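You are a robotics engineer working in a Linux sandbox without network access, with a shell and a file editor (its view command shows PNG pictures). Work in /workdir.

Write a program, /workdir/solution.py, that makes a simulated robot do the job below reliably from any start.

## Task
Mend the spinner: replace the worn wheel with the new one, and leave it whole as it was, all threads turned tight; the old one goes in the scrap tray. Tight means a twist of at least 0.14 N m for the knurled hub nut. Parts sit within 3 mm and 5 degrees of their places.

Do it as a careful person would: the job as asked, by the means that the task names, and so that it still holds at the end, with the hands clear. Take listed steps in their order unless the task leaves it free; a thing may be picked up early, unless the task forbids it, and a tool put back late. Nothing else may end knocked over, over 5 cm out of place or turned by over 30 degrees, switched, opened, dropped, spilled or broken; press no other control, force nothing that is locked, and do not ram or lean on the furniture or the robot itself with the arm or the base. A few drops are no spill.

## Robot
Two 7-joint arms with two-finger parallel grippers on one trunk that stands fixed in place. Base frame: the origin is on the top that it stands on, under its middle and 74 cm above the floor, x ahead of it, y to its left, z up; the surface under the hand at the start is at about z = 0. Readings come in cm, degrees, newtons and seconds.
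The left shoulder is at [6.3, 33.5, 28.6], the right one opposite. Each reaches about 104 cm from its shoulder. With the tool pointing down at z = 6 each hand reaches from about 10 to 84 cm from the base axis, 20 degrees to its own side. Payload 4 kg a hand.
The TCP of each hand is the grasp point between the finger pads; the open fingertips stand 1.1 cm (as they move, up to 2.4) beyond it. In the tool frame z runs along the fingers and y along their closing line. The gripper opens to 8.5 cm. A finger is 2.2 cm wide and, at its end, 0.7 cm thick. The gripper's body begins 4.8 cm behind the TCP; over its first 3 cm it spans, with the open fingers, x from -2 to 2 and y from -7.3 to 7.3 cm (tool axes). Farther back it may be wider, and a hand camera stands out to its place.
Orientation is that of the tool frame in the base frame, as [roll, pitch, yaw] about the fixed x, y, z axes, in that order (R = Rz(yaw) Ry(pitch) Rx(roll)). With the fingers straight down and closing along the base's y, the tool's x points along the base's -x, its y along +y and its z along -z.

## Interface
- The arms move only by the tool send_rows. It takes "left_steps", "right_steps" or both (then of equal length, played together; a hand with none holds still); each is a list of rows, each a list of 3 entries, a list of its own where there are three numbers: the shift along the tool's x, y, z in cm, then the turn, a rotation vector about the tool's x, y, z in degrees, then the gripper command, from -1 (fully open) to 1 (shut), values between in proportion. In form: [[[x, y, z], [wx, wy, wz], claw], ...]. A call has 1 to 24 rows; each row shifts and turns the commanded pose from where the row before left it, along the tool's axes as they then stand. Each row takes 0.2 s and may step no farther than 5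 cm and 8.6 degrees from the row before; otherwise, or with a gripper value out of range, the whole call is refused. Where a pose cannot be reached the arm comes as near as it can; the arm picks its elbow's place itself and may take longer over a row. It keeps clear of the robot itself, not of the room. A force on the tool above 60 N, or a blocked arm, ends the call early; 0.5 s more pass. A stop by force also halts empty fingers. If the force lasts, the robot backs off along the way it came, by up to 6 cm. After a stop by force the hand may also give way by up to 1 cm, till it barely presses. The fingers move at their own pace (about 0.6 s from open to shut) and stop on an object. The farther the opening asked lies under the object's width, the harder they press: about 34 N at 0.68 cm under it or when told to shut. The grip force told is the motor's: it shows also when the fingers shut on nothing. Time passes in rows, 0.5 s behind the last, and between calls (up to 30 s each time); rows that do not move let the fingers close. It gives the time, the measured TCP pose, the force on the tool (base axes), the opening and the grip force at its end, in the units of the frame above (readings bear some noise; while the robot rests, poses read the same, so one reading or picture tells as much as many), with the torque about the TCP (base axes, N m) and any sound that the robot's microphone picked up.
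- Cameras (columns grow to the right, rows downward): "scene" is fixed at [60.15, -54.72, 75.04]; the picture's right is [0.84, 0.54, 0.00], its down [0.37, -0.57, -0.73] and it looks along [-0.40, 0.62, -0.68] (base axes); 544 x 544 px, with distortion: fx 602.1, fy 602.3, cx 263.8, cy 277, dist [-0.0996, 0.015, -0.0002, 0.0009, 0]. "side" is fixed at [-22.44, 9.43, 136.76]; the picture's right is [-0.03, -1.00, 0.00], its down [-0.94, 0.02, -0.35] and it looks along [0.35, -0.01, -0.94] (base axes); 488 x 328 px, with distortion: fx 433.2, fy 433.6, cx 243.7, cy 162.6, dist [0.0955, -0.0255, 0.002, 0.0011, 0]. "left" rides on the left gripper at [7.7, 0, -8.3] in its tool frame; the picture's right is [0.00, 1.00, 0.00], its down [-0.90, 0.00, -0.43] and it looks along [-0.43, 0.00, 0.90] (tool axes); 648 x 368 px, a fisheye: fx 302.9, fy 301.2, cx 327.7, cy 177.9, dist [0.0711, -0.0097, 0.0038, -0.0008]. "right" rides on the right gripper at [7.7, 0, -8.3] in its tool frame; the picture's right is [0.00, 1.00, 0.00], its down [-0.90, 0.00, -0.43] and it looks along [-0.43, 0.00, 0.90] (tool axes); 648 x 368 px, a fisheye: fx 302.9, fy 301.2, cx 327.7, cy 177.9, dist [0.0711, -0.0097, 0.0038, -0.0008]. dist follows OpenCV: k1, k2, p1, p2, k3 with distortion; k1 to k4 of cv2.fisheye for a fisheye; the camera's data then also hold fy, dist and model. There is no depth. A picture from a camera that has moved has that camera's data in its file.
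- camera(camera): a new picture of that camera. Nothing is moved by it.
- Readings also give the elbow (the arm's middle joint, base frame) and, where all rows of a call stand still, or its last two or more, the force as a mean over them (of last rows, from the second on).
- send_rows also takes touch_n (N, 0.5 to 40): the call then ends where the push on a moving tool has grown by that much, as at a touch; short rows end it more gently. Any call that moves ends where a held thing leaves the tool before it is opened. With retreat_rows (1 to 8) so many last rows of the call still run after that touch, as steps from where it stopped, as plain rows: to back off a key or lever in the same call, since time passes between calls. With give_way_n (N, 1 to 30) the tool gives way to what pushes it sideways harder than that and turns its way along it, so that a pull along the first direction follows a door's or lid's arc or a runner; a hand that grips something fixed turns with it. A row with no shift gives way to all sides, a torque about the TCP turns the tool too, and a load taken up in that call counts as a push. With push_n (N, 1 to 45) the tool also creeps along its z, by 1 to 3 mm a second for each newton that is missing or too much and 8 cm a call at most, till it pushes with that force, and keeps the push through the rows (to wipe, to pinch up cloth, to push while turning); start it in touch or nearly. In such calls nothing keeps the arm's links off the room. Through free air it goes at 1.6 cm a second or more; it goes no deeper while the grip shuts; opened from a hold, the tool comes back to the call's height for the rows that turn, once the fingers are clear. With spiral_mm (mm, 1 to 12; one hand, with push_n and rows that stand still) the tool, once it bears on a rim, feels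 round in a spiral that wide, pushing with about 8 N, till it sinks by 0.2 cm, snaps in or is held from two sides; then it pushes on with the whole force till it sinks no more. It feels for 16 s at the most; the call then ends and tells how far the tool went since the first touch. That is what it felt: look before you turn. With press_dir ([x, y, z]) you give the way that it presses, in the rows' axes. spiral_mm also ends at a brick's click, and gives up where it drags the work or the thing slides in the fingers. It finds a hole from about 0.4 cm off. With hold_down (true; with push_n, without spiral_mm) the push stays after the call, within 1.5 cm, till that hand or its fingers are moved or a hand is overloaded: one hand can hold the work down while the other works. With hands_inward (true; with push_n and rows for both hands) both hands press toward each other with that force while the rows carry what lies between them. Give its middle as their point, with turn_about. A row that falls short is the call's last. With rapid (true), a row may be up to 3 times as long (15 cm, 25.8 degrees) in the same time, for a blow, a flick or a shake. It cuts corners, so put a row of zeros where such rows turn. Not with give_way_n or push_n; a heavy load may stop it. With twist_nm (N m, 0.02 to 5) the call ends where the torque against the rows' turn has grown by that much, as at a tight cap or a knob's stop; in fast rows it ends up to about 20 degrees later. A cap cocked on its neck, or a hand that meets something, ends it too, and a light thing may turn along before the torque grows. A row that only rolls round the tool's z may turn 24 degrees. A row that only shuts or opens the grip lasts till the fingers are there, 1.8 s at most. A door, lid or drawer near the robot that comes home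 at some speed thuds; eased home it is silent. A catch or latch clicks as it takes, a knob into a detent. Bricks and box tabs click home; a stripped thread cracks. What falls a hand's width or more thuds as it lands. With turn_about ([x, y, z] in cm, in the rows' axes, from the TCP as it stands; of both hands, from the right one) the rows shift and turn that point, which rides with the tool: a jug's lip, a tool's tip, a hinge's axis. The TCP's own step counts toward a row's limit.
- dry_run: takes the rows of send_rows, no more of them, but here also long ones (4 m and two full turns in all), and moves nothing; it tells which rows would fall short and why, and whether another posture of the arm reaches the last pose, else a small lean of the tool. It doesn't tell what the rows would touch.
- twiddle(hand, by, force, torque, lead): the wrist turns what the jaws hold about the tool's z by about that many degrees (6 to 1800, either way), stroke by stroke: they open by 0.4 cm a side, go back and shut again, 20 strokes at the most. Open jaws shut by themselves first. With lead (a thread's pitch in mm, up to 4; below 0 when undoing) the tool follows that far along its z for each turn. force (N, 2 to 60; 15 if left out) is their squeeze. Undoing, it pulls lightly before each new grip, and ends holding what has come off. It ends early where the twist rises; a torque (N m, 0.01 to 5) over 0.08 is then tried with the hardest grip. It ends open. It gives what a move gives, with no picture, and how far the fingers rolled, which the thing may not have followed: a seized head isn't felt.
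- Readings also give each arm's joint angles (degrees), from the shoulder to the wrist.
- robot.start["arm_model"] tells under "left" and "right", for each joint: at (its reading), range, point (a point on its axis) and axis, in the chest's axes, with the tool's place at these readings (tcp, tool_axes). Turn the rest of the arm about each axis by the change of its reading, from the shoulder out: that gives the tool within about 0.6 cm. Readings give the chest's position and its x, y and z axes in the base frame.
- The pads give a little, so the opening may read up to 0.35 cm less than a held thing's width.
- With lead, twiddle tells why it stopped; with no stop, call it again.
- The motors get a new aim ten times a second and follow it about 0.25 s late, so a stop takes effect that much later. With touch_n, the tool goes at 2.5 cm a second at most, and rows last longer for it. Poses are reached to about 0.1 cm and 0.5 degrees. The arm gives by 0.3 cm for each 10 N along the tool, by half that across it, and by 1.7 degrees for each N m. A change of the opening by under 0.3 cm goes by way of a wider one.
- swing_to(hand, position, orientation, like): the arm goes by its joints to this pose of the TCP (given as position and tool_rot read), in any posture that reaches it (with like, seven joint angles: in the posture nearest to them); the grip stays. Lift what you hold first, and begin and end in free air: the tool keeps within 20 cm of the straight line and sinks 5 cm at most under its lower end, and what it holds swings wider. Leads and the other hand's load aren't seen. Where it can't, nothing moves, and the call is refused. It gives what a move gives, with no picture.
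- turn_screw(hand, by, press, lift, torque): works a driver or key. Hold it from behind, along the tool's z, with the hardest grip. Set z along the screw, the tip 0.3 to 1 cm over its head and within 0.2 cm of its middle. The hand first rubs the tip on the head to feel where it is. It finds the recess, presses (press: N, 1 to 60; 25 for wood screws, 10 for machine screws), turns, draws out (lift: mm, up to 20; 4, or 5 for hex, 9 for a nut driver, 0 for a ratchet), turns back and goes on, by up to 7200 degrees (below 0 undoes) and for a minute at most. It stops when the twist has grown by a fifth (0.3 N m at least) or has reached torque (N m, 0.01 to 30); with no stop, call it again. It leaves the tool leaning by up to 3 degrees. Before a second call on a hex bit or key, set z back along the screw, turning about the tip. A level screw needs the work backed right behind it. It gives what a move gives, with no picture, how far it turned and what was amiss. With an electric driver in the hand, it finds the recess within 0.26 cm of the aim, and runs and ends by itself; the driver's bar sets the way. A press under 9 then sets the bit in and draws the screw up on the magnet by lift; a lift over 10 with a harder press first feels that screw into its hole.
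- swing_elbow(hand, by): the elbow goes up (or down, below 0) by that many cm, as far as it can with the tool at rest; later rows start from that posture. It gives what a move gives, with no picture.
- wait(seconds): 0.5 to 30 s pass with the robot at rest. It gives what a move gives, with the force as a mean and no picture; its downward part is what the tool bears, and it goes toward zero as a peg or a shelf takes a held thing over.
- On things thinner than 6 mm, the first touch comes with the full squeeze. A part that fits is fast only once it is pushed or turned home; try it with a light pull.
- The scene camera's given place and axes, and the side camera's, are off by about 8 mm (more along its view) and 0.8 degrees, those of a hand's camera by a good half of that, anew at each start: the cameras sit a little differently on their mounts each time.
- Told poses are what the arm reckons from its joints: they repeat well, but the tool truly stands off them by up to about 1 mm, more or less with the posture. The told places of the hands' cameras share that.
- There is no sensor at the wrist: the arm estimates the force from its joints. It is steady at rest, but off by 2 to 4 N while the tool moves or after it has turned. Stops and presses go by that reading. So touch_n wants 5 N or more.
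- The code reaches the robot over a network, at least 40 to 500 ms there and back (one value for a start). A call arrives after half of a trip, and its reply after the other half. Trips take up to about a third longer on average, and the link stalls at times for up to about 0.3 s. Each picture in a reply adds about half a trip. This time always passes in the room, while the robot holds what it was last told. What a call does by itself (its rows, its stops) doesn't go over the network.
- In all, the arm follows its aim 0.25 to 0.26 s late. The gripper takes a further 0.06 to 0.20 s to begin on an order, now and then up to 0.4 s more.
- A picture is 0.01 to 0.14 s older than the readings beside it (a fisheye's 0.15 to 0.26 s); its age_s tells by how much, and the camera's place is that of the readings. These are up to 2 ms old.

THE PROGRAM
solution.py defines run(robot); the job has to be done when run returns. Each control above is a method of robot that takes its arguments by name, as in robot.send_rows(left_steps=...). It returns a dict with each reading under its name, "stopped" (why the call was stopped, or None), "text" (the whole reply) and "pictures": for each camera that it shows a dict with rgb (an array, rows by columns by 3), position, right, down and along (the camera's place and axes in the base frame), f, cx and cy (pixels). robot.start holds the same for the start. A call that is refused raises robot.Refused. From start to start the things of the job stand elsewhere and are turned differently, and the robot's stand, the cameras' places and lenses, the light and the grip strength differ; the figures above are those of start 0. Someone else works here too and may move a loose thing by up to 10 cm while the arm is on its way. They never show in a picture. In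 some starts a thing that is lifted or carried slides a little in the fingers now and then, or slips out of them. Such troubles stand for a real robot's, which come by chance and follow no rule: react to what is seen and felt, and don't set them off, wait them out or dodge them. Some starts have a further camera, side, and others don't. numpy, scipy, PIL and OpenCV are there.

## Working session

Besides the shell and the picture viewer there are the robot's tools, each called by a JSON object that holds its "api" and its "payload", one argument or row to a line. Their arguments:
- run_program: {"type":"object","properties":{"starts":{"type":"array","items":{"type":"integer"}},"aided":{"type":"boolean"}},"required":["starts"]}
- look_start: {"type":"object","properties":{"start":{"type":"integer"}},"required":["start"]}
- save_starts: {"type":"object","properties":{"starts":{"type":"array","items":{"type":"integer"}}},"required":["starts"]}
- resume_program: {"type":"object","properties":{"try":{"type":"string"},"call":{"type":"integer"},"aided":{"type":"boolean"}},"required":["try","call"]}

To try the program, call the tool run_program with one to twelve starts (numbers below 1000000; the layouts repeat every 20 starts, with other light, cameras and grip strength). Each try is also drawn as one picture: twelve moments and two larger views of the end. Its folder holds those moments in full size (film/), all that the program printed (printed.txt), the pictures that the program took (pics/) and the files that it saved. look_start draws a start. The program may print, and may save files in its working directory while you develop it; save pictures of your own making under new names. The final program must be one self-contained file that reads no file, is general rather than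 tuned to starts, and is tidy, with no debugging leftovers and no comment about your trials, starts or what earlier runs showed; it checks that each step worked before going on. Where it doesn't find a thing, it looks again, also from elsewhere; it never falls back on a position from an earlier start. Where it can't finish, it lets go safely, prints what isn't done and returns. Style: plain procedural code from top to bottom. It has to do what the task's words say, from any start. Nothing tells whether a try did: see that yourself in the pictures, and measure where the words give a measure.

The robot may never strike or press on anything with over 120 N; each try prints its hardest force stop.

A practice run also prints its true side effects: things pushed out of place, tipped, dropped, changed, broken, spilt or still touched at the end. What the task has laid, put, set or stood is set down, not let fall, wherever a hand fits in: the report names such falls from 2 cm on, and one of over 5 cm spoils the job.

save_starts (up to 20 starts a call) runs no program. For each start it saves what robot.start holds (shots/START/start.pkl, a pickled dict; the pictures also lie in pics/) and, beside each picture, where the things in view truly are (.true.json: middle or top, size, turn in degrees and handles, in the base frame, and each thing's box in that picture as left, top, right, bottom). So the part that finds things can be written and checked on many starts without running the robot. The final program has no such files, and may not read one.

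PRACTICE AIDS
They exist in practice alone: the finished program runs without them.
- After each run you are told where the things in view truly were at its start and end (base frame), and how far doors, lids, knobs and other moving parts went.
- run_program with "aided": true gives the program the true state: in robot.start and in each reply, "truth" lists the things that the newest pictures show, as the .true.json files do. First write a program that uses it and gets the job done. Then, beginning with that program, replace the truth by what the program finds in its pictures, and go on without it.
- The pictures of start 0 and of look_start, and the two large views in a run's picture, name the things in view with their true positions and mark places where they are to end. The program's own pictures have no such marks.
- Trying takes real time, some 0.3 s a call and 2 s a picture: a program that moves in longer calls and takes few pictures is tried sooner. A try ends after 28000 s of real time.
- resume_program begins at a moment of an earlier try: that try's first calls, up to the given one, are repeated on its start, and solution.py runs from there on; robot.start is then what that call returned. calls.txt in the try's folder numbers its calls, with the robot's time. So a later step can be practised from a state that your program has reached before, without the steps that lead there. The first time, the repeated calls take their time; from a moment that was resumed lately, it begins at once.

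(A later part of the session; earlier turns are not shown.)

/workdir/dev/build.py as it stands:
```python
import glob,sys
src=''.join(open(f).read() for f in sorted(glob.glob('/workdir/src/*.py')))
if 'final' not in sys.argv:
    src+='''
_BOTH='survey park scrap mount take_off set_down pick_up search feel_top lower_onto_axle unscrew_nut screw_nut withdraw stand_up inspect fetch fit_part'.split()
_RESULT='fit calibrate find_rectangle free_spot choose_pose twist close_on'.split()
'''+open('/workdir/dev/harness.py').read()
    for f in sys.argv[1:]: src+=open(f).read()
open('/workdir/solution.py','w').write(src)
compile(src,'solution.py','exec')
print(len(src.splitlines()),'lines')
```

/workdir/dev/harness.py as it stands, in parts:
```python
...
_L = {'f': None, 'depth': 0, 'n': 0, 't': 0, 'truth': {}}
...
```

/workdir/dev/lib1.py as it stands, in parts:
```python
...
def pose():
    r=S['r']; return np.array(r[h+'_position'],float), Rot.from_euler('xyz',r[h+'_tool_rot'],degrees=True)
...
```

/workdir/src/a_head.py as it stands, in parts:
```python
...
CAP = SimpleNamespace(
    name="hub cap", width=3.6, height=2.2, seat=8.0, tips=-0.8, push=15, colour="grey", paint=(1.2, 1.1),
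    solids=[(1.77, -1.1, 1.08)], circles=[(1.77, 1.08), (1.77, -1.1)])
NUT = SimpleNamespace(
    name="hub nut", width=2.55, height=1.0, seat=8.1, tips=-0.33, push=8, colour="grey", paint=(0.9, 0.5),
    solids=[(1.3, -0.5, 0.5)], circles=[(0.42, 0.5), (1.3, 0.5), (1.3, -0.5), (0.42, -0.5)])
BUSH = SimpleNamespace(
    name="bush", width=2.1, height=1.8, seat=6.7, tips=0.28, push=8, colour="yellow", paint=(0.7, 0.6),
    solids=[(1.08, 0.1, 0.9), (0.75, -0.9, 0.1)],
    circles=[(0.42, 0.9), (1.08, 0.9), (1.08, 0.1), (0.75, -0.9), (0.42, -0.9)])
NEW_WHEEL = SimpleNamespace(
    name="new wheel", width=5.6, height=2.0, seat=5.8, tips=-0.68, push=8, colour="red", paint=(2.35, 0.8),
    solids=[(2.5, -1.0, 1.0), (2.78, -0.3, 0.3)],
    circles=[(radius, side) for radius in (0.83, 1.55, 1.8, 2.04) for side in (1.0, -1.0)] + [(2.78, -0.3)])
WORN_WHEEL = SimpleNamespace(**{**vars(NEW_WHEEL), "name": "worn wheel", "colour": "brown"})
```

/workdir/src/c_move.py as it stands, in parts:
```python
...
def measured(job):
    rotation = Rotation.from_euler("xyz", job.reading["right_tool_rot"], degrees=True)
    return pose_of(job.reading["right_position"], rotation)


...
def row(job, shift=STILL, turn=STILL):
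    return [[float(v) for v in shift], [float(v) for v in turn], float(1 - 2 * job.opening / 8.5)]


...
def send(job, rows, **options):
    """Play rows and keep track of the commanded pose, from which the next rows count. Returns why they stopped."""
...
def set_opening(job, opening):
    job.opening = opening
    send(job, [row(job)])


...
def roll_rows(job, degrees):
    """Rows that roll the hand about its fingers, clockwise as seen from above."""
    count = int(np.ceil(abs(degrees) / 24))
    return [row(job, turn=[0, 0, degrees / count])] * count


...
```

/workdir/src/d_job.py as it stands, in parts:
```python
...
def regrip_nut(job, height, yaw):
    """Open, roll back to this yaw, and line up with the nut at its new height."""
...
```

{"api": "run_program", "payload": {
  "starts": [3,8,16,1],
  "aided": true
}}

```text
start 3: the program ran to its end; ended at 244 s after 146 calls; force stops 0; side effects: none; picture: runs/011_start3/film.png
truly, at the start (base frame, cm): new wheel middle [28.5, 22.3, 1.0], turned -83.0 degrees; hub cap middle [22.0, 2.0, 8.0], turned -90.0 degrees; worn wheel middle [22.0, 2.0, 5.8], turned -90.0 degrees; scrap tray top [27.0, -25.0, 0.4], turned -90.0 degrees; leaflet middle [49.4, -3.2, 13.3], turned -105.0 degrees; scrap tray middle [27.0, -25.0, 1.3], turned -90.0 degrees
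truly, at the end (base frame, cm): new wheel middle [28.5, 22.3, 1.0], turned -83.0 degrees; brass axle bush middle [26.0, 14.0, 0.9], turned -89.0 degrees; knurled hub nut middle [20.0, 14.1, 0.5], turned -39.0 degrees; hub cap middle [22.1, -9.0, 1.1], turned -90.0 degrees; worn wheel middle [22.0, 2.0, 5.8], turned -94.0 degrees; scrap tray top [27.0, -25.0, 0.4], turned -90.0 degrees; leaflet middle [49.4, -3.2, 13.3], turned -105.0 degrees; scrap tray middle [27.0, -25.0, 1.3], turned -90.0 degrees
Stopped: no hand pose in reach serves for the worn wheel.
Not done: scrap the worn wheel, fit the new wheel, fit the bush, fit the hub nut, fit the hub cap.
sim 243.7 real 265 calls 146

start 8: the program ran to its end; ended at 287 s after 195 calls; force stops 0; side effects: none; picture: runs/011_start8/film.png
truly, at the start (base frame, cm): new wheel middle [16.8, -14.9, 1.0], turned 62.0 degrees; hub cap middle [17.0, -3.0, 8.0], turned -90.0 degrees; worn wheel middle [17.0, -3.0, 5.8], turned -90.0 degrees; scrap tray top [22.0, -30.0, 0.4], turned -90.0 degrees; leaflet middle [46.0, 4.0, 13.3], turned -96.0 degrees; scrap tray middle [22.0, -30.0, 1.3], turned -90.0 degrees
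truly, at the end (base frame, cm): new wheel middle [18.4, 19.0, 1.0], turned 100.0 degrees; brass axle bush middle [25.0, 11.9, 0.9], turned -89.0 degrees; knurled hub nut middle [14.2, 14.4, 0.5], turned 144.0 degrees; hub cap middle [18.9, 8.0, 1.1], turned -90.0 degrees; worn wheel middle [21.8, -30.0, 1.4], turned -76.0 degrees; scrap tray top [22.0, -30.0, 0.4], turned -90.0 degrees; leaflet middle [46.0, 4.0, 13.3], turned -96.0 degrees; scrap tray middle [22.0, -30.0, 1.3], turned -90.0 degrees
Stopped: the hand did not get where it was sent (stopped in row 7 (right hand): the held thing left the tool; the commanded pose is now the measured one).
Not done: fit the new wheel, fit the bush, fit the hub nut, fit the hub cap.
sim 286.4 real 312 calls 195

start 16: the program ran to its end; ended at 524 s after 255 calls; force stops 0; side effects: none; picture: runs/011_start16/film.png
truly, at the start (base frame, cm): new wheel middle [3.4, 12.9, 1.0], turned -20.0 degrees; hub cap middle [27.0, 7.0, 8.0], turned -90.0 degrees; worn wheel middle [27.0, 7.0, 5.8], turned -90.0 degrees; scrap tray top [32.0, -20.0, 0.4], turned -90.0 degrees; leaflet middle [57.0, -4.2, 13.3], turned -86.0 degrees; scrap tray middle [32.0, -20.0, 1.3], turned -90.0 degrees
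truly, at the end (base frame, cm): new wheel middle [27.0, 7.0, 5.8], turned -80.0 degrees; hub cap middle [27.0, 7.0, 8.1], turned -89.0 degrees; worn wheel middle [31.8, -19.7, 1.4], turned -44.0 degrees; scrap tray top [32.0, -20.0, 0.4], turned -90.0 degrees; leaflet middle [57.0, -4.2, 13.3], turned -86.0 degrees; scrap tray middle [32.0, -20.0, 1.3], turned -90.0 degrees
The spinner is mended and the worn wheel lies in the scrap tray.
sim 523.4 real 473 calls 255

start 1: the program ran to its end; ended at 503 s after 290 calls; force stops 0; side effects: none; picture: runs/011_start1/film.png
truly, at the start (base frame, cm): new wheel middle [10.3, 12.6, 1.0], turned 4.0 degrees; hub cap middle [22.0, -3.0, 8.0], turned -90.0 degrees; worn wheel middle [22.0, -3.0, 5.8], turned -90.0 degrees; scrap tray top [27.0, -30.0, 0.4], turned -90.0 degrees; leaflet middle [55.0, -2.7, 13.3], turned -86.0 degrees; scrap tray middle [27.0, -30.0, 1.3], turned -90.0 degrees
truly, at the end (base frame, cm): new wheel middle [22.0, -3.0, 5.8], turned -13.0 degrees; hub cap middle [22.0, -3.0, 8.0], turned -30.0 degrees; worn wheel middle [27.0, -29.5, 1.4], turned -76.0 degrees; scrap tray top [27.0, -30.0, 0.4], turned -90.0 degrees; leaflet middle [55.0, -2.7, 13.3], turned -86.0 degrees; scrap tray middle [27.0, -30.0, 1.3], turned -90.0 degrees
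The spinner is mended and the worn wheel lies in the scrap tray.
sim 503.1 real 463 calls 290
```

```bash
cd /workdir && sed -E 's/ F \[[^]]*, ([^],]*)\]/ Fz \1/; s/ j7.* ez [0-9]+//; s/ +/ /g' runs/011_start16/log.txt | awk '/>unscrew_nut/{u=1} />set_down/{u=0} !(u&&/#/)' | cut -c1-190 | sed -n '1,62p'
```

```text
#1 rows4 t2 [ 43.81 -14.11 42.09 -0.1 -0.1 0.1 ] Fz -0.8 Tz -0.14 w 8.5 
#2 swing_to {'hand': 'left'} t9 [ 43.83 -14.09 42.05 0. 0. 0. ] Fz 0.1 Tz 0.01 w 8.5 
>survey [call 2]
 #3 swing_to {'hand': 'right'} t12 [33.46 0.03 38.19 0. 25. 0. ] Fz 1.2 Tz 0.09 w 8.5 
 #4 rows1 t13 [33.48 0.01 38.18 0. 25.1 0.1 ] Fz 1.1 Tz 0.06 w 0.0 
 #5 camera {'camera': 'right'} new [3.4, 12.9, 1.0] y-20 t0 | cap [27.0, 7.0, 8.0] y-90 t0 | worn [27.0, 7.0, 5.8] y-90 t0 | tray [32.0, -20.0, 1.3] y-90 t0
 <find_rectangle wheel clamp = wheel clamp@[30.1 6.9]
 <fit hub cap (30.100 6.900 8.000) 7 = ([26.54 6.79 8. ] 0.664) err [-0.46 -0.21 0. ]
 #6 rows6 t16 [ 26.52 -1.32 22.06 -29.9 0.1 -0.1 ] Fz -0.1 Tz 0.15 w 8.46 
 #7 camera {'camera': 'right'} new [3.4, 12.9, 1.0] y-20 t0 | cap [27.0, 7.0, 8.0] y-90 t0 | worn [27.0, 7.0, 5.8] y-90 t0 | tray [32.0, -20.0, 1.3] y-90 t0
 <fit hub cap [26.54 6.79 8. ] 2.000 depth=1.500 = ([26.73 7.08 7.45] 0.649) err [-0.27 0.08 -0.55]
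 #8 rows5 t19 [ 27. 6.54 11.03 -30. -0.1 -0. ] Fz 1.0 Tz 0.05 w 8.46 
 #9 camera {'camera': 'right'} new [3.4, 12.9, 1.0] y-20 t0 | cap [27.0, 7.0, 8.0] y-90 t0 | worn [27.0, 7.0, 5.8] y-90 t0 | tray [32.0, -20.0, 1.3] y-90 t0
 <fit hub cap [26.54 6.79 8. ] 2.000 depth=1.500 = ([26.67 7. 7.69] 0.598) err [-0.33 -0. -0.31]
 #10 rows13 t23 [ 26.28 6.29 11.01 -120. -0.1 0. ] Fz 2.5 Tz 0.14 w 8.46 
 #11 camera {'camera': 'right'} new [3.4, 12.9, 1.0] y-20 t0 | cap [27.0, 7.0, 8.0] y-90 t0 | worn [27.0, 7.0, 5.8] y-90 t0 | tray [32.0, -20.0, 1.3] y-90 t0
 <fit hub cap [26.54 6.79 8. ] 2.000 depth=1.500 = ([27.02 7.39 7.85] 0.561) err [ 0.02 0.39 -0.15]
 #12 rows13 t27 [ 26.11 7.04 11. -210.2 0.1 -0.2 ] Fz 2.3 Tz 0.09 w 8.46 
 #13 camera {'camera': 'right'} new [3.4, 12.9, 1.0] y-20 t0 | cap [27.0, 7.0, 8.0] y-90 t0 | worn [27.0, 7.0, 5.8] y-90 t0 | tray [32.0, -20.0, 1.3] y-90 t0
 <fit hub cap [26.54 6.79 8. ] 2.000 depth=1.500 = ([27.39 6.95 7.78] 0.535) err [ 0.39 -0.05 -0.22]
 #14 rows5 t30 [ 22.46 0.78 15.99 -179.7 -0. -0.3 ] Fz 2.4 Tz 0.04 w 8.46 
 #15 camera {'camera': 'right'} new [3.4, 12.9, 1.0] y-20 t0 | cap [27.0, 7.0, 8.0] y-90 t0 | worn [27.0, 7.0, 5.8] y-90 t0 | tray [32.0, -20.0, 1.3] y-90 t0
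 <fit hub cap [26.54 6.79 8. ] 2.000 depth=1.500 = ([27.34 7.24 7.51] 0.604) err [ 0.34 0.24 -0.49]
 <calibrate (( [26.73 7.08 7.45]) ( [26.67 7. 7.69]) ( [27.02 7.39 7.85]) ( [27.39 6.95 7.78]) ( [27.34 7.24 7.51])) = ([ 0.14 0.38 -0.06 0.13 -0.11 0.2 ] [27. 6.99])
 <find_rectangle wheel clamp = wheel clamp@[30.5 7.1]
 <find_rectangle scrap tray = scrap tray@[ 31.9 -19.8]
 <fit new wheel (4.129 12.562 1.000) 2.500 = ([ 3.23 12.96 1. ] 0.657) err [-0.17 0.06 0. ]
 <fit new wheel (53.838 -0.700 1.000) 2.500 = ([55.93 -0.88 1. ] 0.077) err [ 52.53 -13.78 0. ]
 <fit new wheel (27.267 4.511 1.000) 2.500 = ([26.89 6.9 1. ] 0.126) err [23.49 -6. 0. ]
>park hub cap [call 15]
 >feel_top hub cap [call 15]
 #16 rows5 t33 [ 27.03 6.97 12.15 -179.8 0. 0.1 ] Fz 3.2 Tz 0.18 w 1.44 
 #17 rows5 {'touch_n': 5.5} t35 [ 27.04 7. 11.57 -179.8 0.1 0. ] Fz -0.6 Tz 0.07 w 1.44 TOUCH 
 #18 rows6 {'touch_n': 5.5} t37 [ 27.02 6.97 11.57 -179.8 0.1 0. ] Fz 0.5 Tz -0.03 w 1.44 TOUCH 
 <feel_top = 9.140
 >take_off hub cap [call 18]
 #19 dry_run5 ok
 <choose_pose <19> 5.000 hub cap = [ 27. 6.99 9.51 -120. 0. 0. ]
 #20 rows11 t40 [ 26.99 6.96 11.95 -120.3 -0.2 0.2 ] Fz 1.3 Tz -0.14 w 5.03 
 #21 rows5 {'touch_n': 5.5} t42 [ 27.02 6.95 9.48 -120.4 -0.2 0.2 ] Fz -0.5 Tz 0.02 w 5.03 
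 #22 rows1 t44 [ 27.01 6.98 9.52 -120. -0.1 0.1 ] Fz -0.9 Tz -0.03 w 3.59 
 <close_on hub cap = True
 #23 rows7 t46 [ 27. 6.99 12.14 -120.1 -0.1 0.1 ] Fz -2.1 Tz -0.22 w 3.59 {'heard': 'pop'}
 <take_off = True
 <free_spot hub cap = [17. 11.]
 >set_down hub cap [17. 11.] [call 23]
 #24 dry_run5 ok
 <choose_pose <19> 4.600 hub cap = [ 17. 11. 2.62 -150. 0. 0. ]
 #25 rows8 t49 [ 16.98 10.94 5.62 -149.9 -0. 0.1 ] Fz -0.7 Tz -0.02 w 3.59 
 #26 rows6 {'touch_n': 5.5} t51 [ 16.98 10.95 3.05 -149.8 0. 0.1 ] Fz 1.0 Tz 0.17 w 3.59 
 #27 rows9 {'touch_n': 5.5} t53 [ 17.01 11.04 2.61 -149.8 0. 0.1 ] Fz 0.6 Tz -0.02 w 3.59 TOUCH 
 #28 rows6 {'touch_n': 5.5} t55 [ 17. 11.03 2.61 -149.8 0. 0.1 ] Fz 0.3 Tz -0.03 w 3.59 TOUCH 
 #29 rows1 t57 [ 17. 11.03 2.61 -149.8 0. 0.1 ] Fz -0.5 Tz -0.06 w 4.56 
 #30 rows4 t58 [ 17.02 10.98 5.86 -149.8 0. 0. ] Fz -1.1 Tz -0.21 w 4.56 
 #31 camera {'camera': 'right'} new [3.4, 12.9, 1.0] y-20 t0 | bush [27.0, 7.0, 6.7] y-90 t0 | nut [27.0, 7.0, 8.1] y-90 t0 | cap [17.0, 11.0, 1.1] y-119 t0 | worn [27.0, 7.0, 5.8] y-90 t0 |
 <fit hub cap [17. 11.03 1.1 ] 1.000 = ([16.96 11.04 1.1 ] 0.653) err [-0.04 0.04 0. ]
>park hub nut [call 31]
 >feel_top hub nut [call 31]
 #32 rows7 t61 [ 27.06 6.97 11.69 -149.8 0. 0.1 ] Fz -0.4 Tz -0.1 w 1.29 
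 #33 rows5 {'touch_n': 5.5} t63 [ 27. 6.97 11.06 -149.8 0. 0.1 ] Fz 1.2 Tz 0.15 w 1.29 TOUCH 
 #34 rows6 {'touch_n': 5.5} t64 [ 27. 6.98 11.06 -149.8 0. 0.1 ] Fz -0.2 Tz 0.02 w 1.29 TOUCH 
 <feel_top = 8.630
```

```bash
cd /workdir && grep -n "dry_run" runs/011_start3/log.txt | tail -22 | cut -c1-220 | head -8;  grep -n "choose_pose" runs/011_start3/log.txt | tail -2; tail -32 runs/011_start8/log.txt | sed -E 's/ F \[[^]]*, ([^],]*)\]/ Fz \1/; s/ j7.* ez [0-9]+//; s/ +/ /g' | cut -c1-250
```

```text
168:  #117 dry_run6  SHORT right hand would fall short: row 6 (row 6: joint 4 at its end (1 is at the shoulder); short by 1.0 cm and 0.0 degrees; no clear posture reaches the la
169:  #118 dry_run7  ok
172:    #119 dry_run4  ok
181:    #124 dry_run6  SHORT right hand would fall short: row 6 (row 6: joint 4 at its end (1 is at the shoulder); short by 1.0 cm and 0.0 degrees; no clear posture reaches the la
182:    #125 dry_run6  SHORT right hand would fall short: row 6 (row 6: joint 4 at its end (1 is at the shoulder); short by 1.0 cm and 0.0 degrees; no clear posture reaches the la
183:    #126 dry_run6  SHORT right hand would fall short: row 6 (row 6: joint 4 at its end (1 is at the shoulder); short by 1.0 cm and 0.0 degrees; no clear posture reaches the la
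184:    #127 dry_run6  SHORT right hand would fall short: row 6 (row 6: joint 4 at its end (1 is at the shoulder); short by 1.0 cm and 0.0 degrees; no clear posture reaches the la
185:    #128 dry_run7  SHORT right hand would fall short: row 7 (row 7: joint 4 at its end (1 is at the shoulder); short by 1.0 cm and 0.0 degrees; no clear posture reaches the la
170:  <choose_pose <76> 6.600 worn wheel = [ 26.8 -25.    2.7 -45.    0.    0. ]
173:    <choose_pose <19> 7.000 worn wheel = [  21.96    2.03    7.1  -150.      0.      0.  ]
 #176 camera {'camera': 'right'} new [16.8, -14.9, 1.0] y62 t0 | cap [18.9, 8.0, 1.1] y-90 t0 | worn [21.8, -30.0, 1.4] y-76 t0 | tray [22.0, -30.0, 1.3] y-90 t0
 <fit new wheel [ 16.52 -15.14 1. ] 1.500 = ([ 16.63 -14.9 1. ] 0.701) err [-0.17 -0. 0. ]
 #177 rows2 t261 [ 16.5 -15.02 4.54 -149.7 -15.1 -0.3 ] Fz 0.6 Tz -0.09 w 7.24 
 #178 rows5 {'touch_n': 5.5} t263 [ 16.42 -14.98 2.37 -149.7 -15.1 -0.2 ] Fz -2.4 Tz -0.15 w 7.24 
 #179 rows1 t265 [ 16.45 -15.03 2.38 -150.1 -15.1 -0.1 ] Fz -1.3 Tz -0.02 w 5.53 
 <close_on new wheel = True
 <pick_up = True
 <free_spot new wheel = [20. 18.]
 >set_down new wheel [20. 18.] [call 179]
 #180 dry_run8 ok
 <choose_pose <19> 6.600 new wheel = [ 19.89 17.81 2.38 -120. -15. 0. ]
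 #181 rows14 t268 [ 20.09 17.76 5.43 -120.2 -14.7 0.3 ] Fz -0.7 Tz -0.01 w 5.53 
 #182 rows6 {'touch_n': 5.5} t270 [ 20.03 17.79 2.79 -120.2 -14.8 0.3 ] Fz -0.8 Tz 0.02 w 5.53 
 #183 rows9 {'touch_n': 5.5} t272 [ 20.07 17.79 2.37 -120.2 -14.8 0.3 ] Fz 0.4 Tz 0.03 w 5.53 TOUCH 
 #184 rows6 {'touch_n': 5.5} t274 [ 20.07 17.8 2.37 -120.2 -14.8 0.3 ] Fz 0.2 Tz -0.1 w 5.53 TOUCH 
 #185 rows1 t275 [ 20.07 17.8 2.36 -120.2 -14.8 0.3 ] Fz 0.1 Tz -0.11 w 6.61 
 #186 rows4 t276 [ 20.06 17.82 5.38 -120.1 -14.8 0.3 ] Fz 0.0 Tz -0.02 w 6.61 
 >pick_up new wheel [call 186]
 #187 dry_run4 ok
 <choose_pose <95> 7.200 new wheel = [ 20.19 17.99 2.3 -120. 0. 0. ]
 #188 rows7 t278 [ 20.15 18.01 5.3 -120.2 0. -0.1 ] Fz -0.8 Tz -0.02 w 7.2 
 #189 camera {'camera': 'right'} new [20.2, 18.1, 1.0] y92 t0 | bush [25.0, 11.9, 0.9] y-89 t0 | nut [14.2, 14.4, 0.5] y144 t0 | cap [18.9, 8.0, 1.1] y-90 t0 | worn [21.8, -30.0, 1.4] y-76 t0
 <fit new wheel [20.19 17.99 1. ] 1.500 = ([20.17 18.08 1. ] 0.751) err [-0.03 -0.02 0. ]
 #190 rows2 t280 [ 20.21 18.06 4.49 -120.2 0. -0.1 ] Fz -0.5 Tz -0.08 w 7.2 
 #191 rows5 {'touch_n': 5.5} t281 [ 20.21 18.05 2.28 -120.2 0. -0.1 ] Fz -0.1 Tz -0.02 w 7.2 
 #192 rows1 t283 [ 20.21 18.04 2.29 -120.2 0. -0.1 ] Fz 0.1 Tz 0.21 w 5.53 
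 <close_on new wheel = True
 <pick_up = True
 #193 rows10 t285 [ 18.62 7.4 14.05 -119.8 0.4 0.2 ] Fz 0.8 Tz -0.2 w 0.0 stopped in row 7 (right hand): the held thing left the tool; the commanded pose is now the measured one 
>withdraw [call 193]
 #194 rows4 t286 [ 18.64 7.49 25.06 -119.8 0.4 0.1 ] Fz -0.4 Tz -0.14 w 0.0 
#195 camera {'camera': 'right'} new [18.4, 19.0, 1.0] y100 t0 | bush [25.0, 11.9, 0.9] y-89 t0 | nut [14.2, 14.4, 0.5] y144 t0 | cap [18.9, 8.0, 1.1] y-90 t0 | worn [21.8, -30.0, 1.4] y-76 t0 | tray [22.0, -30.0, 1.3] y-90 t0
```

```bash
cd /workdir && cat > dev/lg <<'EOF'
#!/bin/bash
# compact log: lg RUN [from-regex] [lines]
sed -E 's/ F \[[^]]*, ([^],]*)\]/ Fz \1/; s/ j7.* ez [0-9]+//; s/ +/ /g; s/\{.camera.: .right.\} //; s/\{.touch_n.: [0-9.]+\}/T/; s/ \| tray \[[^|]*//; s/, /,/g; s/\[ /[/g; s/ \]/]/g' /workdir/runs/$1/log.txt | awk -v p="${2:-.}" '$0~p{f=1} f' | head -${3:-60} | cut -c1-${4:-200}
EOF
chmod +x dev/lg; dev/lg 011_start16 ">mount bush" 200 170 | awk '/>screw_nut/{u=1} /wait/{u=0} !(u&&/rows(2|9) /&&(++c>4))' | grep -v -E "dry_run|choose_pose|close_on|pick_up"
```

```text
>mount bush [call 141]
 #143 rows8 t290 [22. -4.02 6.39 -135.2 -0.1 0.] Fz 0.1 Tz -0.02 w 3.71 
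 #144 camera new [27.0,7.0,5.8] y-80 t0 | bush [22.0,-4.0,0.9] y-104 t0 | nut [26.9,18.0,0.5] y-45 t0 | cap [17.0,11.0,1.1] y-119 t0 | worn [31.8,-19.7,1.4] y-44 t0
 <fit bush [22.02 -4.01 0.9] 1.500 = ([21.96 -4.07 0.9] 0.643) err [-0.04 -0.07 0.]
 #145 rows3 t292 [21.96 -4.1 4.64 -135.2 -0.1 0.] Fz 0.6 Tz -0.04 w 3.71 
 #146 rows3 T t293 [21.98 -4.15 3.57 -135.2 -0.1 0.] Fz -0.4 Tz 0.02 w 3.71 
 #147 rows1 t295 [21.98 -4.14 3.58 -135.2 0. -0.] Fz -0.8 Tz -0.01 w 2.11 
 #148 rows8 t297 [26.89 7.07 13.38 -119.7 0.3 0.3] Fz -0.8 Tz -0.07 w 2.11 
 #149 camera new [27.0,7.0,5.8] y-80 t0 | bush [26.9,7.2,10.7] y-87 t1 | nut [26.9,18.0,0.5] y-45 t0 | cap [17.0,11.0,1.1] y-119 t0 | worn [31.8,-19.7,1.4] y-44 t0
 <fit bush [26.93 7.1 10.7] 1.000 = ([26.87 7.08 10.7] 0.572) err [-0.03 -0.12 0.]
 >lower_onto_axle bush 6.700 [call 149]
 #150 rows18 T t300 [26.88 7.05 12.33 -119.7 0.3 0.3] Fz 2.1 Tz 0.1 w 2.11 TOUCH 
 #151 rows24 T t301 [26.87 7.06 12.33 -119.7 0.3 0.3] Fz -0.8 Tz -0.05 w 2.11 TOUCH 
 #152 rows2 {'push_n': 8,'spiral_mm': 4} t306 [26.9 6.84 11.21 -119.8 0.9 0.5] Fz 0.3 Tz -0.09 w 2.11 stopped in row 2 (right hand): it sank and bears again,or is held fr
 #153 rows9 T t307 [26.9 6.83 11.22 -119.8 0.9 0.5] Fz 0.0 Tz -0.02 w 2.11 TOUCH 
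 #154 rows2 {'push_n': 8,'spiral_mm': 4} t310 [26.97 6.9 9.4 -119.7 0.8 0.2] Fz -0.9 Tz 0.02 w 2.11 stopped in row 2 (right hand): it sank and bears again,or is held from
 #155 rows2 T t312 [26.97 6.92 9.4 -119.7 0.8 0.2] Fz 0.7 Tz -0.02 w 2.11 TOUCH 
 <lower_onto_axle = True
 #156 rows1 t313 [26.97 6.92 9.4 -119.7 0.8 0.2] Fz -0.4 Tz -0.03 w 3.12 
 #157 rows3 t315 [26.95 6.92 12.21 -119.8 0.8 0.2] Fz -2.0 Tz -0.13 w 3.12 
 >feel_top bush [call 157]
 #158 rows3 t317 [26.98 6.95 11.72 -119.7 0. 0.] Fz 1.4 Tz -0.03 w 1.33 
 #159 rows9 T t320 [26.96 6.99 10.01 -119.7 0. 0.] Fz 0.0 Tz 0.05 w 1.33 TOUCH 
 #160 rows5 T t321 [26.98 7. 10.01 -119.7 0. 0.] Fz 0.3 Tz -0.03 w 1.33 TOUCH 
 <feel_top = 7.580
>mount hub nut [call 160]
 #162 rows8 t324 [26.93 18.05 4.53 -119.7 0. 0.] Fz -0.1 Tz -0.03 w 4.21 
 #163 camera new [27.0,7.0,5.8] y-80 t0 | nut [26.9,18.0,0.5] y-45 t0 | cap [17.0,11.0,1.1] y-119 t0 | worn [31.8,-19.7,1.4] y-44 t0
 <fit hub nut [26.97 18.04 0.5] 1.500 = ([26.86 17.94 0.5] 0.625) err [-0.04 -0.06 0.]
 #164 rows2 t326 [26.78 17.92 3.88 -120.2 -0. 0.] Fz 0.8 Tz 0.06 w 4.21 
 #165 rows3 T t327 [26.87 17.95 2.55 -120.2 0. 0.1] Fz 1.0 Tz 0.01 w 4.21 
 #166 rows1 t329 [26.89 17.95 2.58 -120.2 -0. 0.] Fz 1.0 Tz -0.04 w 2.54 
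 #167 rows18 t333 [26.94 7.01 12.26 -24.2 -0.2 -0.3] Fz -0.7 Tz -0.08 w 2.54 
 #168 camera new [27.0,7.0,5.8] y-80 t0 | bush [27.0,7.0,6.7] y-85 t0 | nut [26.8,7.1,10.2] y51 t0 | cap [17.0,11.0,1.1] y-119 t0 | worn [31.8,-19.7,1.4] y-44 t0
 <fit hub nut [26.96 6.99 10.18] 1.000 = ([26.89 6.95 10.18] 0.515) err [0.09 -0.15 -0.02]
 >lower_onto_axle hub nut 8.900 [call 168]
 #169 rows7 T t336 [27.1 6.96 10.96 -23.8 -0.1 0.1] Fz -0.2 Tz 0.1 w 2.54 TOUCH 
 #170 rows3 T t337 [27.1 6.96 10.96 -23.8 -0.2 0.1] Fz 3.8 Tz -0.01 w 2.54 
 <lower_onto_axle = True
 >screw_nut 8.630 [call 170]
 #171 rows8 {'push_n': 5} t343 [27. 7.01 10.88 -216.1 -0. -0.] Fz 3.4 Tz 0.05 w 2.54 
 #172 rows10 t347 [26.95 6.99 10.83 -23.9 0.1 0.2] Fz -1.5 Tz -0.14 w 3.51 
 #173 rows2 t348 [26.96 7.01 10.8 -23.8 0.1 0.2] Fz -2.2 Tz -0.18 w 3.51 
 #174 rows9 t352 [27.12 6.9 10.79 -215.9 0.4 -0.1] Fz 1.1 Tz -0.11 w 2.61 
 #175 rows9 t356 [26.87 7.03 10.82 -23.8 0.1 0.2] Fz -1.1 Tz -0.13 w 3.55 
 #176 rows2 t358 [27.04 7. 10.81 -23.8 0.1 0.2] Fz -1.2 Tz -0.12 w 3.55 
 #181 rows10 t374 [27.04 7.02 10.75 -23.7 0.1 -0.1] Fz 0.0 Tz -0.13 w 3.51 
 #187 rows10 t391 [26.99 7.02 10.61 -24.1 0.1 0.] Fz -0.8 Tz -0.06 w 3.51 
 #190 rows10 t400 [26.95 7.01 10.57 -23.7 0.4 -0.2] Fz -0.7 Tz -0.24 w 3.55 
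 #193 rows10 t409 [26.95 6.98 10.52 -23.6 -0. 0.] Fz -0.3 Tz -0.03 w 3.55 
 #196 rows10 t418 [26.82 7.04 10.35 -23.7 0. -0.] Fz -0.1 Tz -0.05 w 3.51 
 #208 wait {'seconds': 0.5} t451 [26.87 7.1 10.22 -215.7 -0. 0.] Fz 4.2 Tz 0.05 w 2.61 
 #209 wait {'seconds': 0.5} t452 [26.87 7.1 10.22 -215.7 -0. 0.] Fz 4.2 Tz 0.06 w 2.61 
 #210 wait {'seconds': 0.5} t453 [26.87 7.1 10.22 -215.7 -0. 0.] Fz 3.9 Tz 0.05 w 2.61 
 #211 wait {'seconds': 0.5} t455 [26.87 7.1 10.22 -215.7 -0. 0.] Fz 3.8 Tz 0.05 w 2.61 
 <twist = 0.053
 #212 rows1 t456 [26.98 6.99 10.13 -216. -0. 0.1] Fz 1.9 Tz -0.01 w 3.55 
 #213 wait {'seconds': 0.5} t457 [26.97 7. 10.14 -216. -0. 0.1] Fz 2.0 Tz -0.05 w 3.55 
 #214 wait {'seconds': 0.5} t459 [26.97 7. 10.14 -216. -0. 0.1] Fz 1.8 Tz -0.04 w 3.55 
 #215 wait {'seconds': 0.5} t460 [26.97 7. 10.14 -216. -0. 0.1] Fz 1.7 Tz -0.05 w 3.55 
 #216 wait {'seconds': 0.5} t461 [26.97 7. 10.14 -216. -0. 0.1] Fz 1.4 Tz -0.05 w 3.55 
 <twist = -0.048
 #217 rows1 t462 [26.97 7. 10.14 -216. -0. 0.1] Fz 1.6 Tz -0.05 w 3.55 
 #218 rows3 t464 [26.95 6.99 12.17 -216. -0. 0.1] Fz 1.1 Tz -0.25 w 3.55 
 >feel_top hub nut [call 218]
 #219 rows3 t465 [26.98 6.99 11.66 -216. -0. 0.1] Fz 2.6 Tz -0.15 w 1.29 
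 #220 rows5 T t467 [26.96 6.94 11.07 -216. -0. 0.1] Fz 0.5 Tz 0.05 w 1.29 TOUCH 
 #221 rows6 T t468 [26.97 6.96 11.07 -216. -0. 0.1] Fz -0.7 Tz -0.03 w 1.29 TOUCH 
 <feel_top = 8.640
 #222 rows9 t472 [27.08 6.97 11.14 -23.8 0.2 0.1] Fz -2.3 Tz -0.02 w 3.55 
 #223 rows2 t474 [27.04 7.01 10.15 -24.1 0.1 -0.1] Fz -2.7 Tz 0.16 w 3.55 
 #224 rows9 t477 [26.93 7.08 10.23 -215.7 0. -0.2] Fz 0.8 Tz 0.27 w 2.61 
 #225 wait {'seconds': 0.5} t479 [26.93 7.08 10.23 -215.8 0.1 -0.3] Fz 1.5 Tz 0.27 w 2.61 
 #226 wait {'seconds': 0.5} t480 [26.93 7.08 10.23 -215.8 0.1 -0.3] Fz 1.6 Tz 0.25 w 2.61 
 #227 wait {'seconds': 0.5} t481 [26.93 7.08 10.23 -215.8 0.1 -0.3] Fz 1.8 Tz 0.23 w 2.61 
 #228 wait {'seconds': 0.5} t483 [26.93 7.08 10.23 -215.9 0.1 -0.3] Fz 2.0 Tz 0.21 w 2.61 
 <twist = 0.240
 #229 rows1 t484 [27.06 7. 10.17 -215.9 0. 0.2] Fz -2.2 Tz 0.03 w 3.55 
 #230 wait {'seconds': 0.5} t485 [27.05 6.99 10.17 -215.9 0. 0.2] Fz -2.0 Tz 0.05 w 3.55 
 #231 wait {'seconds': 0.5} t486 [27.05 6.99 10.17 -215.9 0. 0.2] Fz -1.7 Tz 0.05 w 3.55 
 #232 wait {'seconds': 0.5} t488 [27.05 6.99 10.17 -215.9 0. 0.2] Fz -2.3 Tz 0.06 w 3.55 
 #233 wait {'seconds': 0.5} t489 [27.05 6.99 10.17 -215.9 0. 0.2] Fz -1.7 Tz 0.05 w 3.55 
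 <twist = 0.053
 #234 rows1 t490 [27.05 6.99 10.17 -215.9 0. 0.2] Fz -2.1 Tz 0.05 w 3.55 
 #235 rows3 t492 [27.07 6.98 12.2 -215.9 0. 0.2] Fz -1.1 Tz -0.08 w 3.55 
 >feel_top hub nut [call 235]
 #236 rows3 t493 [26.98 6.97 11.72 -215.9 0.1 -0.3] Fz -0.5 Tz 0.09 w 1.29 
 #237 rows5 T t495 [26.96 7.01 11.08 -215.9 0.1 -0.2] Fz 0.8 Tz 0.07 w 1.29 TOUCH 
 #238 rows6 T t496 [26.99 7.01 11.08 -215.9 0.1 -0.2] Fz 0.6 Tz -0.07 w 1.29 TOUCH 
 <feel_top = 8.650
>mount hub cap [call 238]
 #240 rows13 t500 [17. 11.04 5.81 -150.2 0. 0.2] Fz 0.4 Tz -0.06 w 5.26 
 #241 camera new [27.0,7.0,5.8] y-80 t0 | bush [27.0,7.0,6.7] y-85 t0 | nut [27.0,7.0,8.1] y51 t0 | cap [17.0,11.0,1.1] y-119 t0 | worn [31.8,-19.7,1.4] y-44 t0
 <fit hub cap [17. 11.03 1.1] 1.500 = ([17.03 11.04 1.1] 0.635) err [0.03 0.04 0.]
 #242 rows2 t502 [17.07 11.02 4.99 -150.3 0.1 0.2] Fz -0.3 Tz 0.01 w 5.26 
 #243 rows5 T t504 [17.06 10.99 2.57 -150.3 -0. 0.2] Fz 0.0 Tz -0.05 w 5.26 
 #244 rows1 t506 [17.04 11.03 2.61 -150.2 0.1 0.2] Fz -0.1 Tz -0.08 w 3.59 
 #245 rows9 t508 [27.04 7.01 12.35 -119.9 0.2 0.] Fz -0.6 Tz -0.11 w 3.59 
 #246 camera new [27.0,7.0,5.8] y-80 t0 | bush [27.0,7.0,6.7] y-85 t0 | nut [27.0,7.0,8.1] y51 t0 | cap [27.0,7.0,10.9] y-89 t0 | worn [31.8,-19.7,1.4] y-44 t0
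 <fit hub cap [27.04 7.01 10.84] 1.000 = ([26.95 6.94 10.84] 0.448) err [-0.05 -0.06 -0.06]
 >lower_onto_axle hub cap 8.000 [call 246]
 #247 rows13 T t512 [26.99 7.02 9.64 -119.9 0.2 0.] Fz 0.5 Tz 0.1 w 3.59 TOUCH 
 #248 rows5 T t514 [27. 7.04 9.64 -119.9 0.2 0.] Fz 0.9 Tz 0.0 w 3.59 TOUCH 
 <lower_onto_axle = True
 #249 rows1 t515 [27. 7.04 9.64 -119.9 0.2 0.] Fz -0.1 Tz 0.0 w 4.56 
 #250 rows4 t517 [27.05 7.07 12.81 -119.9 0.2 0.] Fz -1.2 Tz -0.21 w 4.56 
 >feel_top hub cap [call 250]
 #251 rows3 t518 [26.98 6.99 12.11 -119.9 0.2 0.] Fz 0.2 Tz -0.07 w 1.48 
 #252 rows5 T t520 [27.01 7.06 11.68 -119.9 0.1 0.] Fz 0.0 Tz -0.03 w 1.48 TOUCH {'heard': 'snap'}
 #253 rows7 T t522 [27.01 7.06 11.69 -119.9 0.1 0.] Fz 1.4 Tz -0.01 w 1.48 TOUCH 
 <feel_top = 9.260
>withdraw [call 253]
 #254 rows5 t523 [26.96 6.96 25.04 -120. 0. -0.2] Fz -0.4 Tz -0.03 w 1.48 
#255 camera new [27.0,7.0,5.8] y-80 t0 | cap [27.0,7.0,8.1] y-89 t0 | worn [31.8,-19.7,1.4] y-44 t0
```

```bash
cd /workdir && python - <<'EOF'
import pickle,numpy as np
s=pickle.load(open('shots/0/start.pkl','rb'))
m=s['arm_model']['right']
for k,v in m.items():
    if k=='joints':
        for j in v: print(j)
    else: print(k,v)
EOF
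for s in 1 3 8 16; do echo == $s; grep -E "<calibrate|<feel_top|<twist" runs/011_start$s/log.txt | sed -E 's/.*= //' | tr '\n' ' '; echo; grep -E "<fit" runs/011_start$s/log.txt | tail -n +12 | sed -E 's/ *<fit ([a-z ]*) .*\] ([0-9.]*)\) err/\1 \2/; s/ +/ /g' | tr '\n' ';'; echo; done; dev/lg 011_start16 "#176" 12
```

```text
at [10.95, 28.0, -41.5, 66.28, 18.12, 91.81, 131.66]
range [[-175.0, 175.0], [-126.0, 126.0], [-175.0, 175.0], [2.0, 145.0], [-175.0, 175.0], [-117.0, 117.0], [-175.0, 175.0]]
point [[6.0, -33.0, -12.83], [6.1, -33.53, 0.0], [15.92, -32.28, 18.58], [25.16, -30.0, 37.35], [38.55, -14.05, 38.25], [45.58, -6.13, 38.6], [45.58, -6.1, 21.85]]
axis [[0.0, 0.0, 1.0], [-0.1899, 0.9818, 0.0], [-0.4609, -0.0891, -0.883], [-0.7167, 0.6242, 0.311], [-0.6646, -0.7465, -0.0332], [-0.7469, 0.665, 0.0002], [-0.001, -0.0014, 1.0]]
slides [False, False, False, False, False, False, False]
tcp [45.6, -6.08, 7.65]
tool_axes [[-1.0, 0.0004, -0.001], [0.0004, 1.0, 0.0014], [0.001, 0.0014, -1.0]]
== 1
([-0.28 -0.18 -0.14  0.28 -0.31 -0.24] [22.01 -2.93]) 9.110 8.630 7.590 6.787 6.787 7.600 0.210 0.125 8.660 0.195 0.105 8.640 0.217 0.043 8.660 9.140 
bush 0.541 [-0.08 0.01 0. ];worn wheel 0.597 [-0.03 -0.02 0. ];new wheel 0.718 [-0.02 -0.07 0. ];new wheel 0.687 [-0.07 -0.04 -0.07];bush 0.551 [-0.04 0.01 0. ];bush 0.523 [-0.11 -0.08 -0.05];hub nut 0.624 [-0.02 0.02 0. ];hub nut 0.486 [ 0.1 -0.06 -0.01];hub cap 0.441 [0.07 0.09 0. ];hub cap 0.437 [-0.07 0.08 0.04];
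== 3
([-0.03  0.09 -0.51  0.14 -0.31  0.2 ] [21.96  2.03]) 9.150 8.640 7.570 6.807 
hub nut 0.548 [-0.09 -0.05 0. ];bush 0.564 [-0.14 -0.01 0. ];
== 8
([0.21 0.11 0.33 0.23 0.15 0.03] [17.01 -2.93]) 9.140 8.630 7.570 6.797 
hub cap 0.480 [-0.02 0.1 0. ];hub nut 0.562 [-0.12 0.04 0. ];bush 0.576 [-0.06 0. 0. ];worn wheel 0.636 [-0.15 -0.01 0. ];new wheel 0.701 [-0.17 -0. 0. ];new wheel 0.751 [-0.03 -0.02 0. ];
== 16
([ 0.14  0.38 -0.06  0.13 -0.11  0.2 ] [27.    6.99]) 9.140 8.630 7.560 6.777 6.777 7.580 0.053 -0.048 8.640 0.240 0.053 8.650 9.260 
bush 0.640 [-0.06 -0.03 0. ];worn wheel 0.635 [-0.04 -0.09 0. ];new wheel 0.705 [ 0.06 -0.05 0. ];new wheel 0.709 [-0.12 -0.09 -0.04];bush 0.643 [-0.04 -0.07 0. ];bush 0.572 [-0.03 -0.12 0. ];hub nut 0.625 [-0.04 -0.06 0. ];hub nut 0.515 [ 0.09 -0.15 -0.02];hub cap 0.635 [0.03 0.04 0. ];hub cap 0.448 [-0.05 -0.06 -0.06];
 #176 rows2 t358 [27.04 7. 10.81 -23.8 0.1 0.2] Fz -1.2 Tz -0.12 w 3.55 
 #177 rows9 t362 [27.05 6.98 10.77 -216.1 0.1 -0.] Fz 1.5 Tz -0.09 w 2.57 
 #178 rows9 t365 [27.07 6.99 10.85 -24.1 -0. 0.2] Fz 0.0 Tz -0.04 w 3.51 
 #179 rows2 t366 [27.01 6.99 10.73 -24.2 0. 0.1] Fz -0.6 Tz -0.01 w 3.51 
 #180 rows9 t370 [27.1 6.96 10.69 -216.3 -0. 0.] Fz 1.6 Tz -0.11 w 2.54 
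 #181 rows10 t374 [27.04 7.02 10.75 -23.7 0.1 -0.1] Fz 0.0 Tz -0.13 w 3.51 
 #182 rows2 t375 [26.89 7. 10.67 -23.9 0. -0.1] Fz -0.8 Tz -0.07 w 3.51 
 #183 rows9 t378 [27.13 6.91 10.63 -216. 0.4 -0.1] Fz 2.1 Tz -0.14 w 2.61 
 #184 rows9 t382 [27. 6.99 10.65 -23.7 -0.2 -0.] Fz 0.0 Tz -0.09 w 3.55 
 #185 rows2 t383 [26.96 6.98 10.67 -23.9 -0.2 0.] Fz -0.9 Tz -0.07 w 3.55 
 #186 rows9 t387 [27.12 6.93 10.61 -216.5 0.2 -0.2] Fz 1.6 Tz -0.16 w 2.54 
 #187 rows10 t391 [26.99 7.02 10.61 -24.1 0.1 0.] Fz -0.8 Tz -0.06 w 3.51 
```

View /workdir/runs/011_start16/film.png

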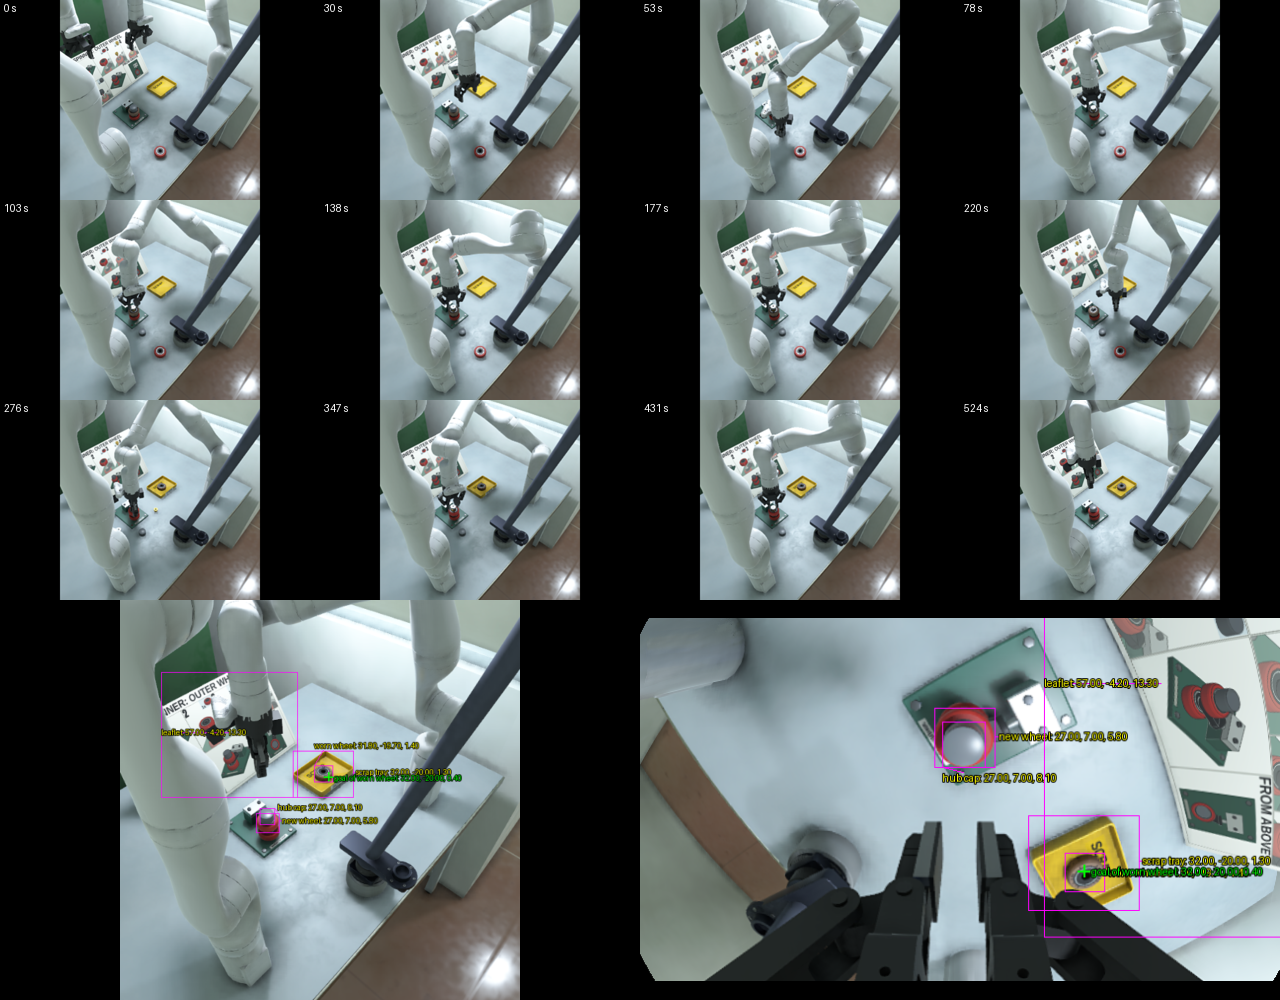

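```bash
cd /workdir && grep -E "#(19[0-9]|20[0-7]) " runs/011_start16/log.txt | cut -c1-150; sed -n '196,200p' runs/011_start16/calls.txt; ls runs/011_start16/job_*; cat > dev/exp1.py <<'EOF'

def _resume(robot, path):
    job = SimpleNamespace(**_pk.load(open(path, 'rb')))
    job.robot = robot; job.reading = robot.wait(seconds=0.5); job.pose = measured(job)
    for p in (CAP, NUT, BUSH, NEW_WHEEL, WORN_WHEEL):
        if job.held and job.held.name == p.name: job.held = p
    return job
def _run(robot):
    job = _resume(robot, '/workdir/runs/011_start16/job_170.pkl')
    def yaw():
        robot.camera(camera='right'); return _L['truth']['knurled hub nut']['yaw']
    print('yaw', yaw())
    set_opening(job, 0); out = []
    for i in range(34):
        send(job, roll_rows(job, 4))
        out.append('%.2f' % job.reading['right_ft_torque'][2] + ('(%d)' % yaw() if 8 < i < 22 or i % 4 == 1 else ''))
    print(' '.join(out))
    for opening in (0, 3.6):
        for step in (2, 8):
            for nm in (0.15, 0.2, 0.3, 0.45):
                regrip_nut(job, 8.1, -60 - 20 * np.random.rand()); set_opening(job, opening); y = job.pose[3]; t = job.reading['right_ft_torque'][2]
                st = send(job, [row(job, turn=[0, 0, step])] * (48 // step), twist_nm=nm)
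                print(opening, step, nm, bool(st), round(y - measured(job)[3]), t, job.reading['right_ft_torque'][2])
        print('yaw', yaw())
EOF
python dev/build.py dev/exp1.py
```

```text
    #190 rows10  t400 [ 26.95   7.01  10.57 -23.7    0.4   -0.2 ] F [0.2, 0.8, -0.7] Tz -0.24 w 3.55 j7 42.2 ez 50  
    #191 rows2  t401 [ 26.93   7.02  10.46 -23.8    0.4   -0.3 ] F [-0.1, 0.7, -1.2] Tz -0.24 w 3.55 j7 42.1 ez 50  
    #192 rows9  t404 [  27.16    6.89   10.39 -216.2     0.1    -0.2 ] F [1.1, -4.0, 1.3] Tz -0.1 w 2.57 j7 -58.9 ez 59  
    #193 rows10  t409 [ 26.95   6.98  10.52 -23.6   -0.     0.  ] F [1.7, 0.4, -0.3] Tz -0.03 w 3.55 j7 48.8 ez 55  
    #194 rows2  t410 [ 26.92   7.02  10.35 -23.9    0.    -0.1 ] F [-0.1, 0.2, -0.7] Tz 0.02 w 3.55 j7 48.4 ez 55  
    #195 rows9  t413 [  27.12    6.92   10.37 -216.4     0.3    -0.1 ] F [3.4, -3.0, 1.6] Tz -0.13 w 2.54 j7 -51.2 ez 55  
    #196 rows10  t418 [ 26.82   7.04  10.35 -23.7    0.    -0.  ] F [0.9, -0.9, -0.1] Tz -0.05 w 3.51 j7 42.9 ez 51  
    #197 rows2  t419 [ 26.83   7.03  10.35 -23.8    0.    -0.  ] F [1.1, -0.7, -0.4] Tz -0.07 w 3.51 j7 42.9 ez 51  
    #198 rows9  t423 [  27.13    6.91   10.31 -216.1    -0.1    -0.2 ] F [2.0, 1.1, 1.0] Tz -0.11 w 2.61 j7 -56.5 ez 58  
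    #199 rows9  t427 [ 26.9    7.01  10.38 -23.7    0.3   -0.  ] F [0.2, 0.0, 0.3] Tz -0.07 w 3.55 j7 43.4 ez 51  
    #200 rows2  t428 [ 26.87   7.01  10.24 -23.8    0.2   -0.1 ] F [-0.5, -0.6, -0.6] Tz -0.04 w 3.55 j7 43.2 ez 51  
    #201 rows9  t431 [  27.2     6.88   10.2  -216.      0.3    -0.1 ] F [4.9, 0.4, 1.9] Tz -0.16 w 2.54 j7 -56.5 ez 58  
    #202 rows9  t435 [ 26.99   7.01  10.37 -24.    -0.1    0.2 ] F [1.8, 0.2, -1.1] Tz -0.04 w 3.51 j7 42.8 ez 52  
    #203 rows2  t437 [ 26.99   7.    10.18 -24.2   -0.1    0.  ] F [-0.6, 0.7, -0.6] Tz 0.0 w 3.51 j7 42.7 ez 52  
    #204 rows9  t440 [  26.84    7.13   10.27 -215.4     0.1     0.2 ] F [-2.3, -0.2, 4.4] Tz -0.02 w 2.61 j7 -56.8 ez 58  
    #205 rows9  t445 [ 26.9    6.98  10.15 -24.5    0.1   -0.3 ] F [0.6, 0.8, 0.0] Tz 0.04 w 3.55 j7 42.8 ez 51  
    #206 rows2  t446 [ 26.89   6.97  10.14 -23.9    0.2   -0.3 ] F [1.6, 0.3, -1.9] Tz -0.02 w 3.55 j7 43.2 ez 51  
    #207 rows9  t449 [  26.87    7.09   10.22 -215.5    -0.1     0.  ] F [-2.6, 0.1, 2.2] Tz 0.16 w 2.61 j7 -56.3 ez 58  
196 418.0 s send_rows
197 419.2 s send_rows
198 422.7 s send_rows
199 426.7 s send_rows
200 427.9 s send_rows
runs/011_start16/job_101.pkl
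runs/011_start16/job_109.pkl
runs/011_start16/job_113.pkl
runs/011_start16/job_118.pkl
runs/011_start16/job_126.pkl
runs/011_start16/job_134.pkl
runs/011_start16/job_138.pkl
runs/011_start16/job_141.pkl
runs/011_start16/job_149.pkl
runs/011_start16/job_15.pkl
runs/011_start16/job_157.pkl
runs/011_start16/job_160.pkl
runs/011_start16/job_168.pkl
runs/011_start16/job_170.pkl
runs/011_start16/job_18.pkl
runs/011_start16/job_2.pkl
runs/011_start16/job_218.pkl
runs/011_start16/job_23.pkl
runs/011_start16/job_235.pkl
runs/011_start16/job_238.pkl
runs/011_start16/job_246.pkl
runs/011_start16/job_250.pkl
runs/011_start16/job_253.pkl
runs/011_start16/job_31.pkl
runs/011_start16/job_34.pkl
runs/011_start16/job_85.pkl
runs/011_start16/job_93.pkl
runs/011_start16/job_96.pkl
861 lines
```

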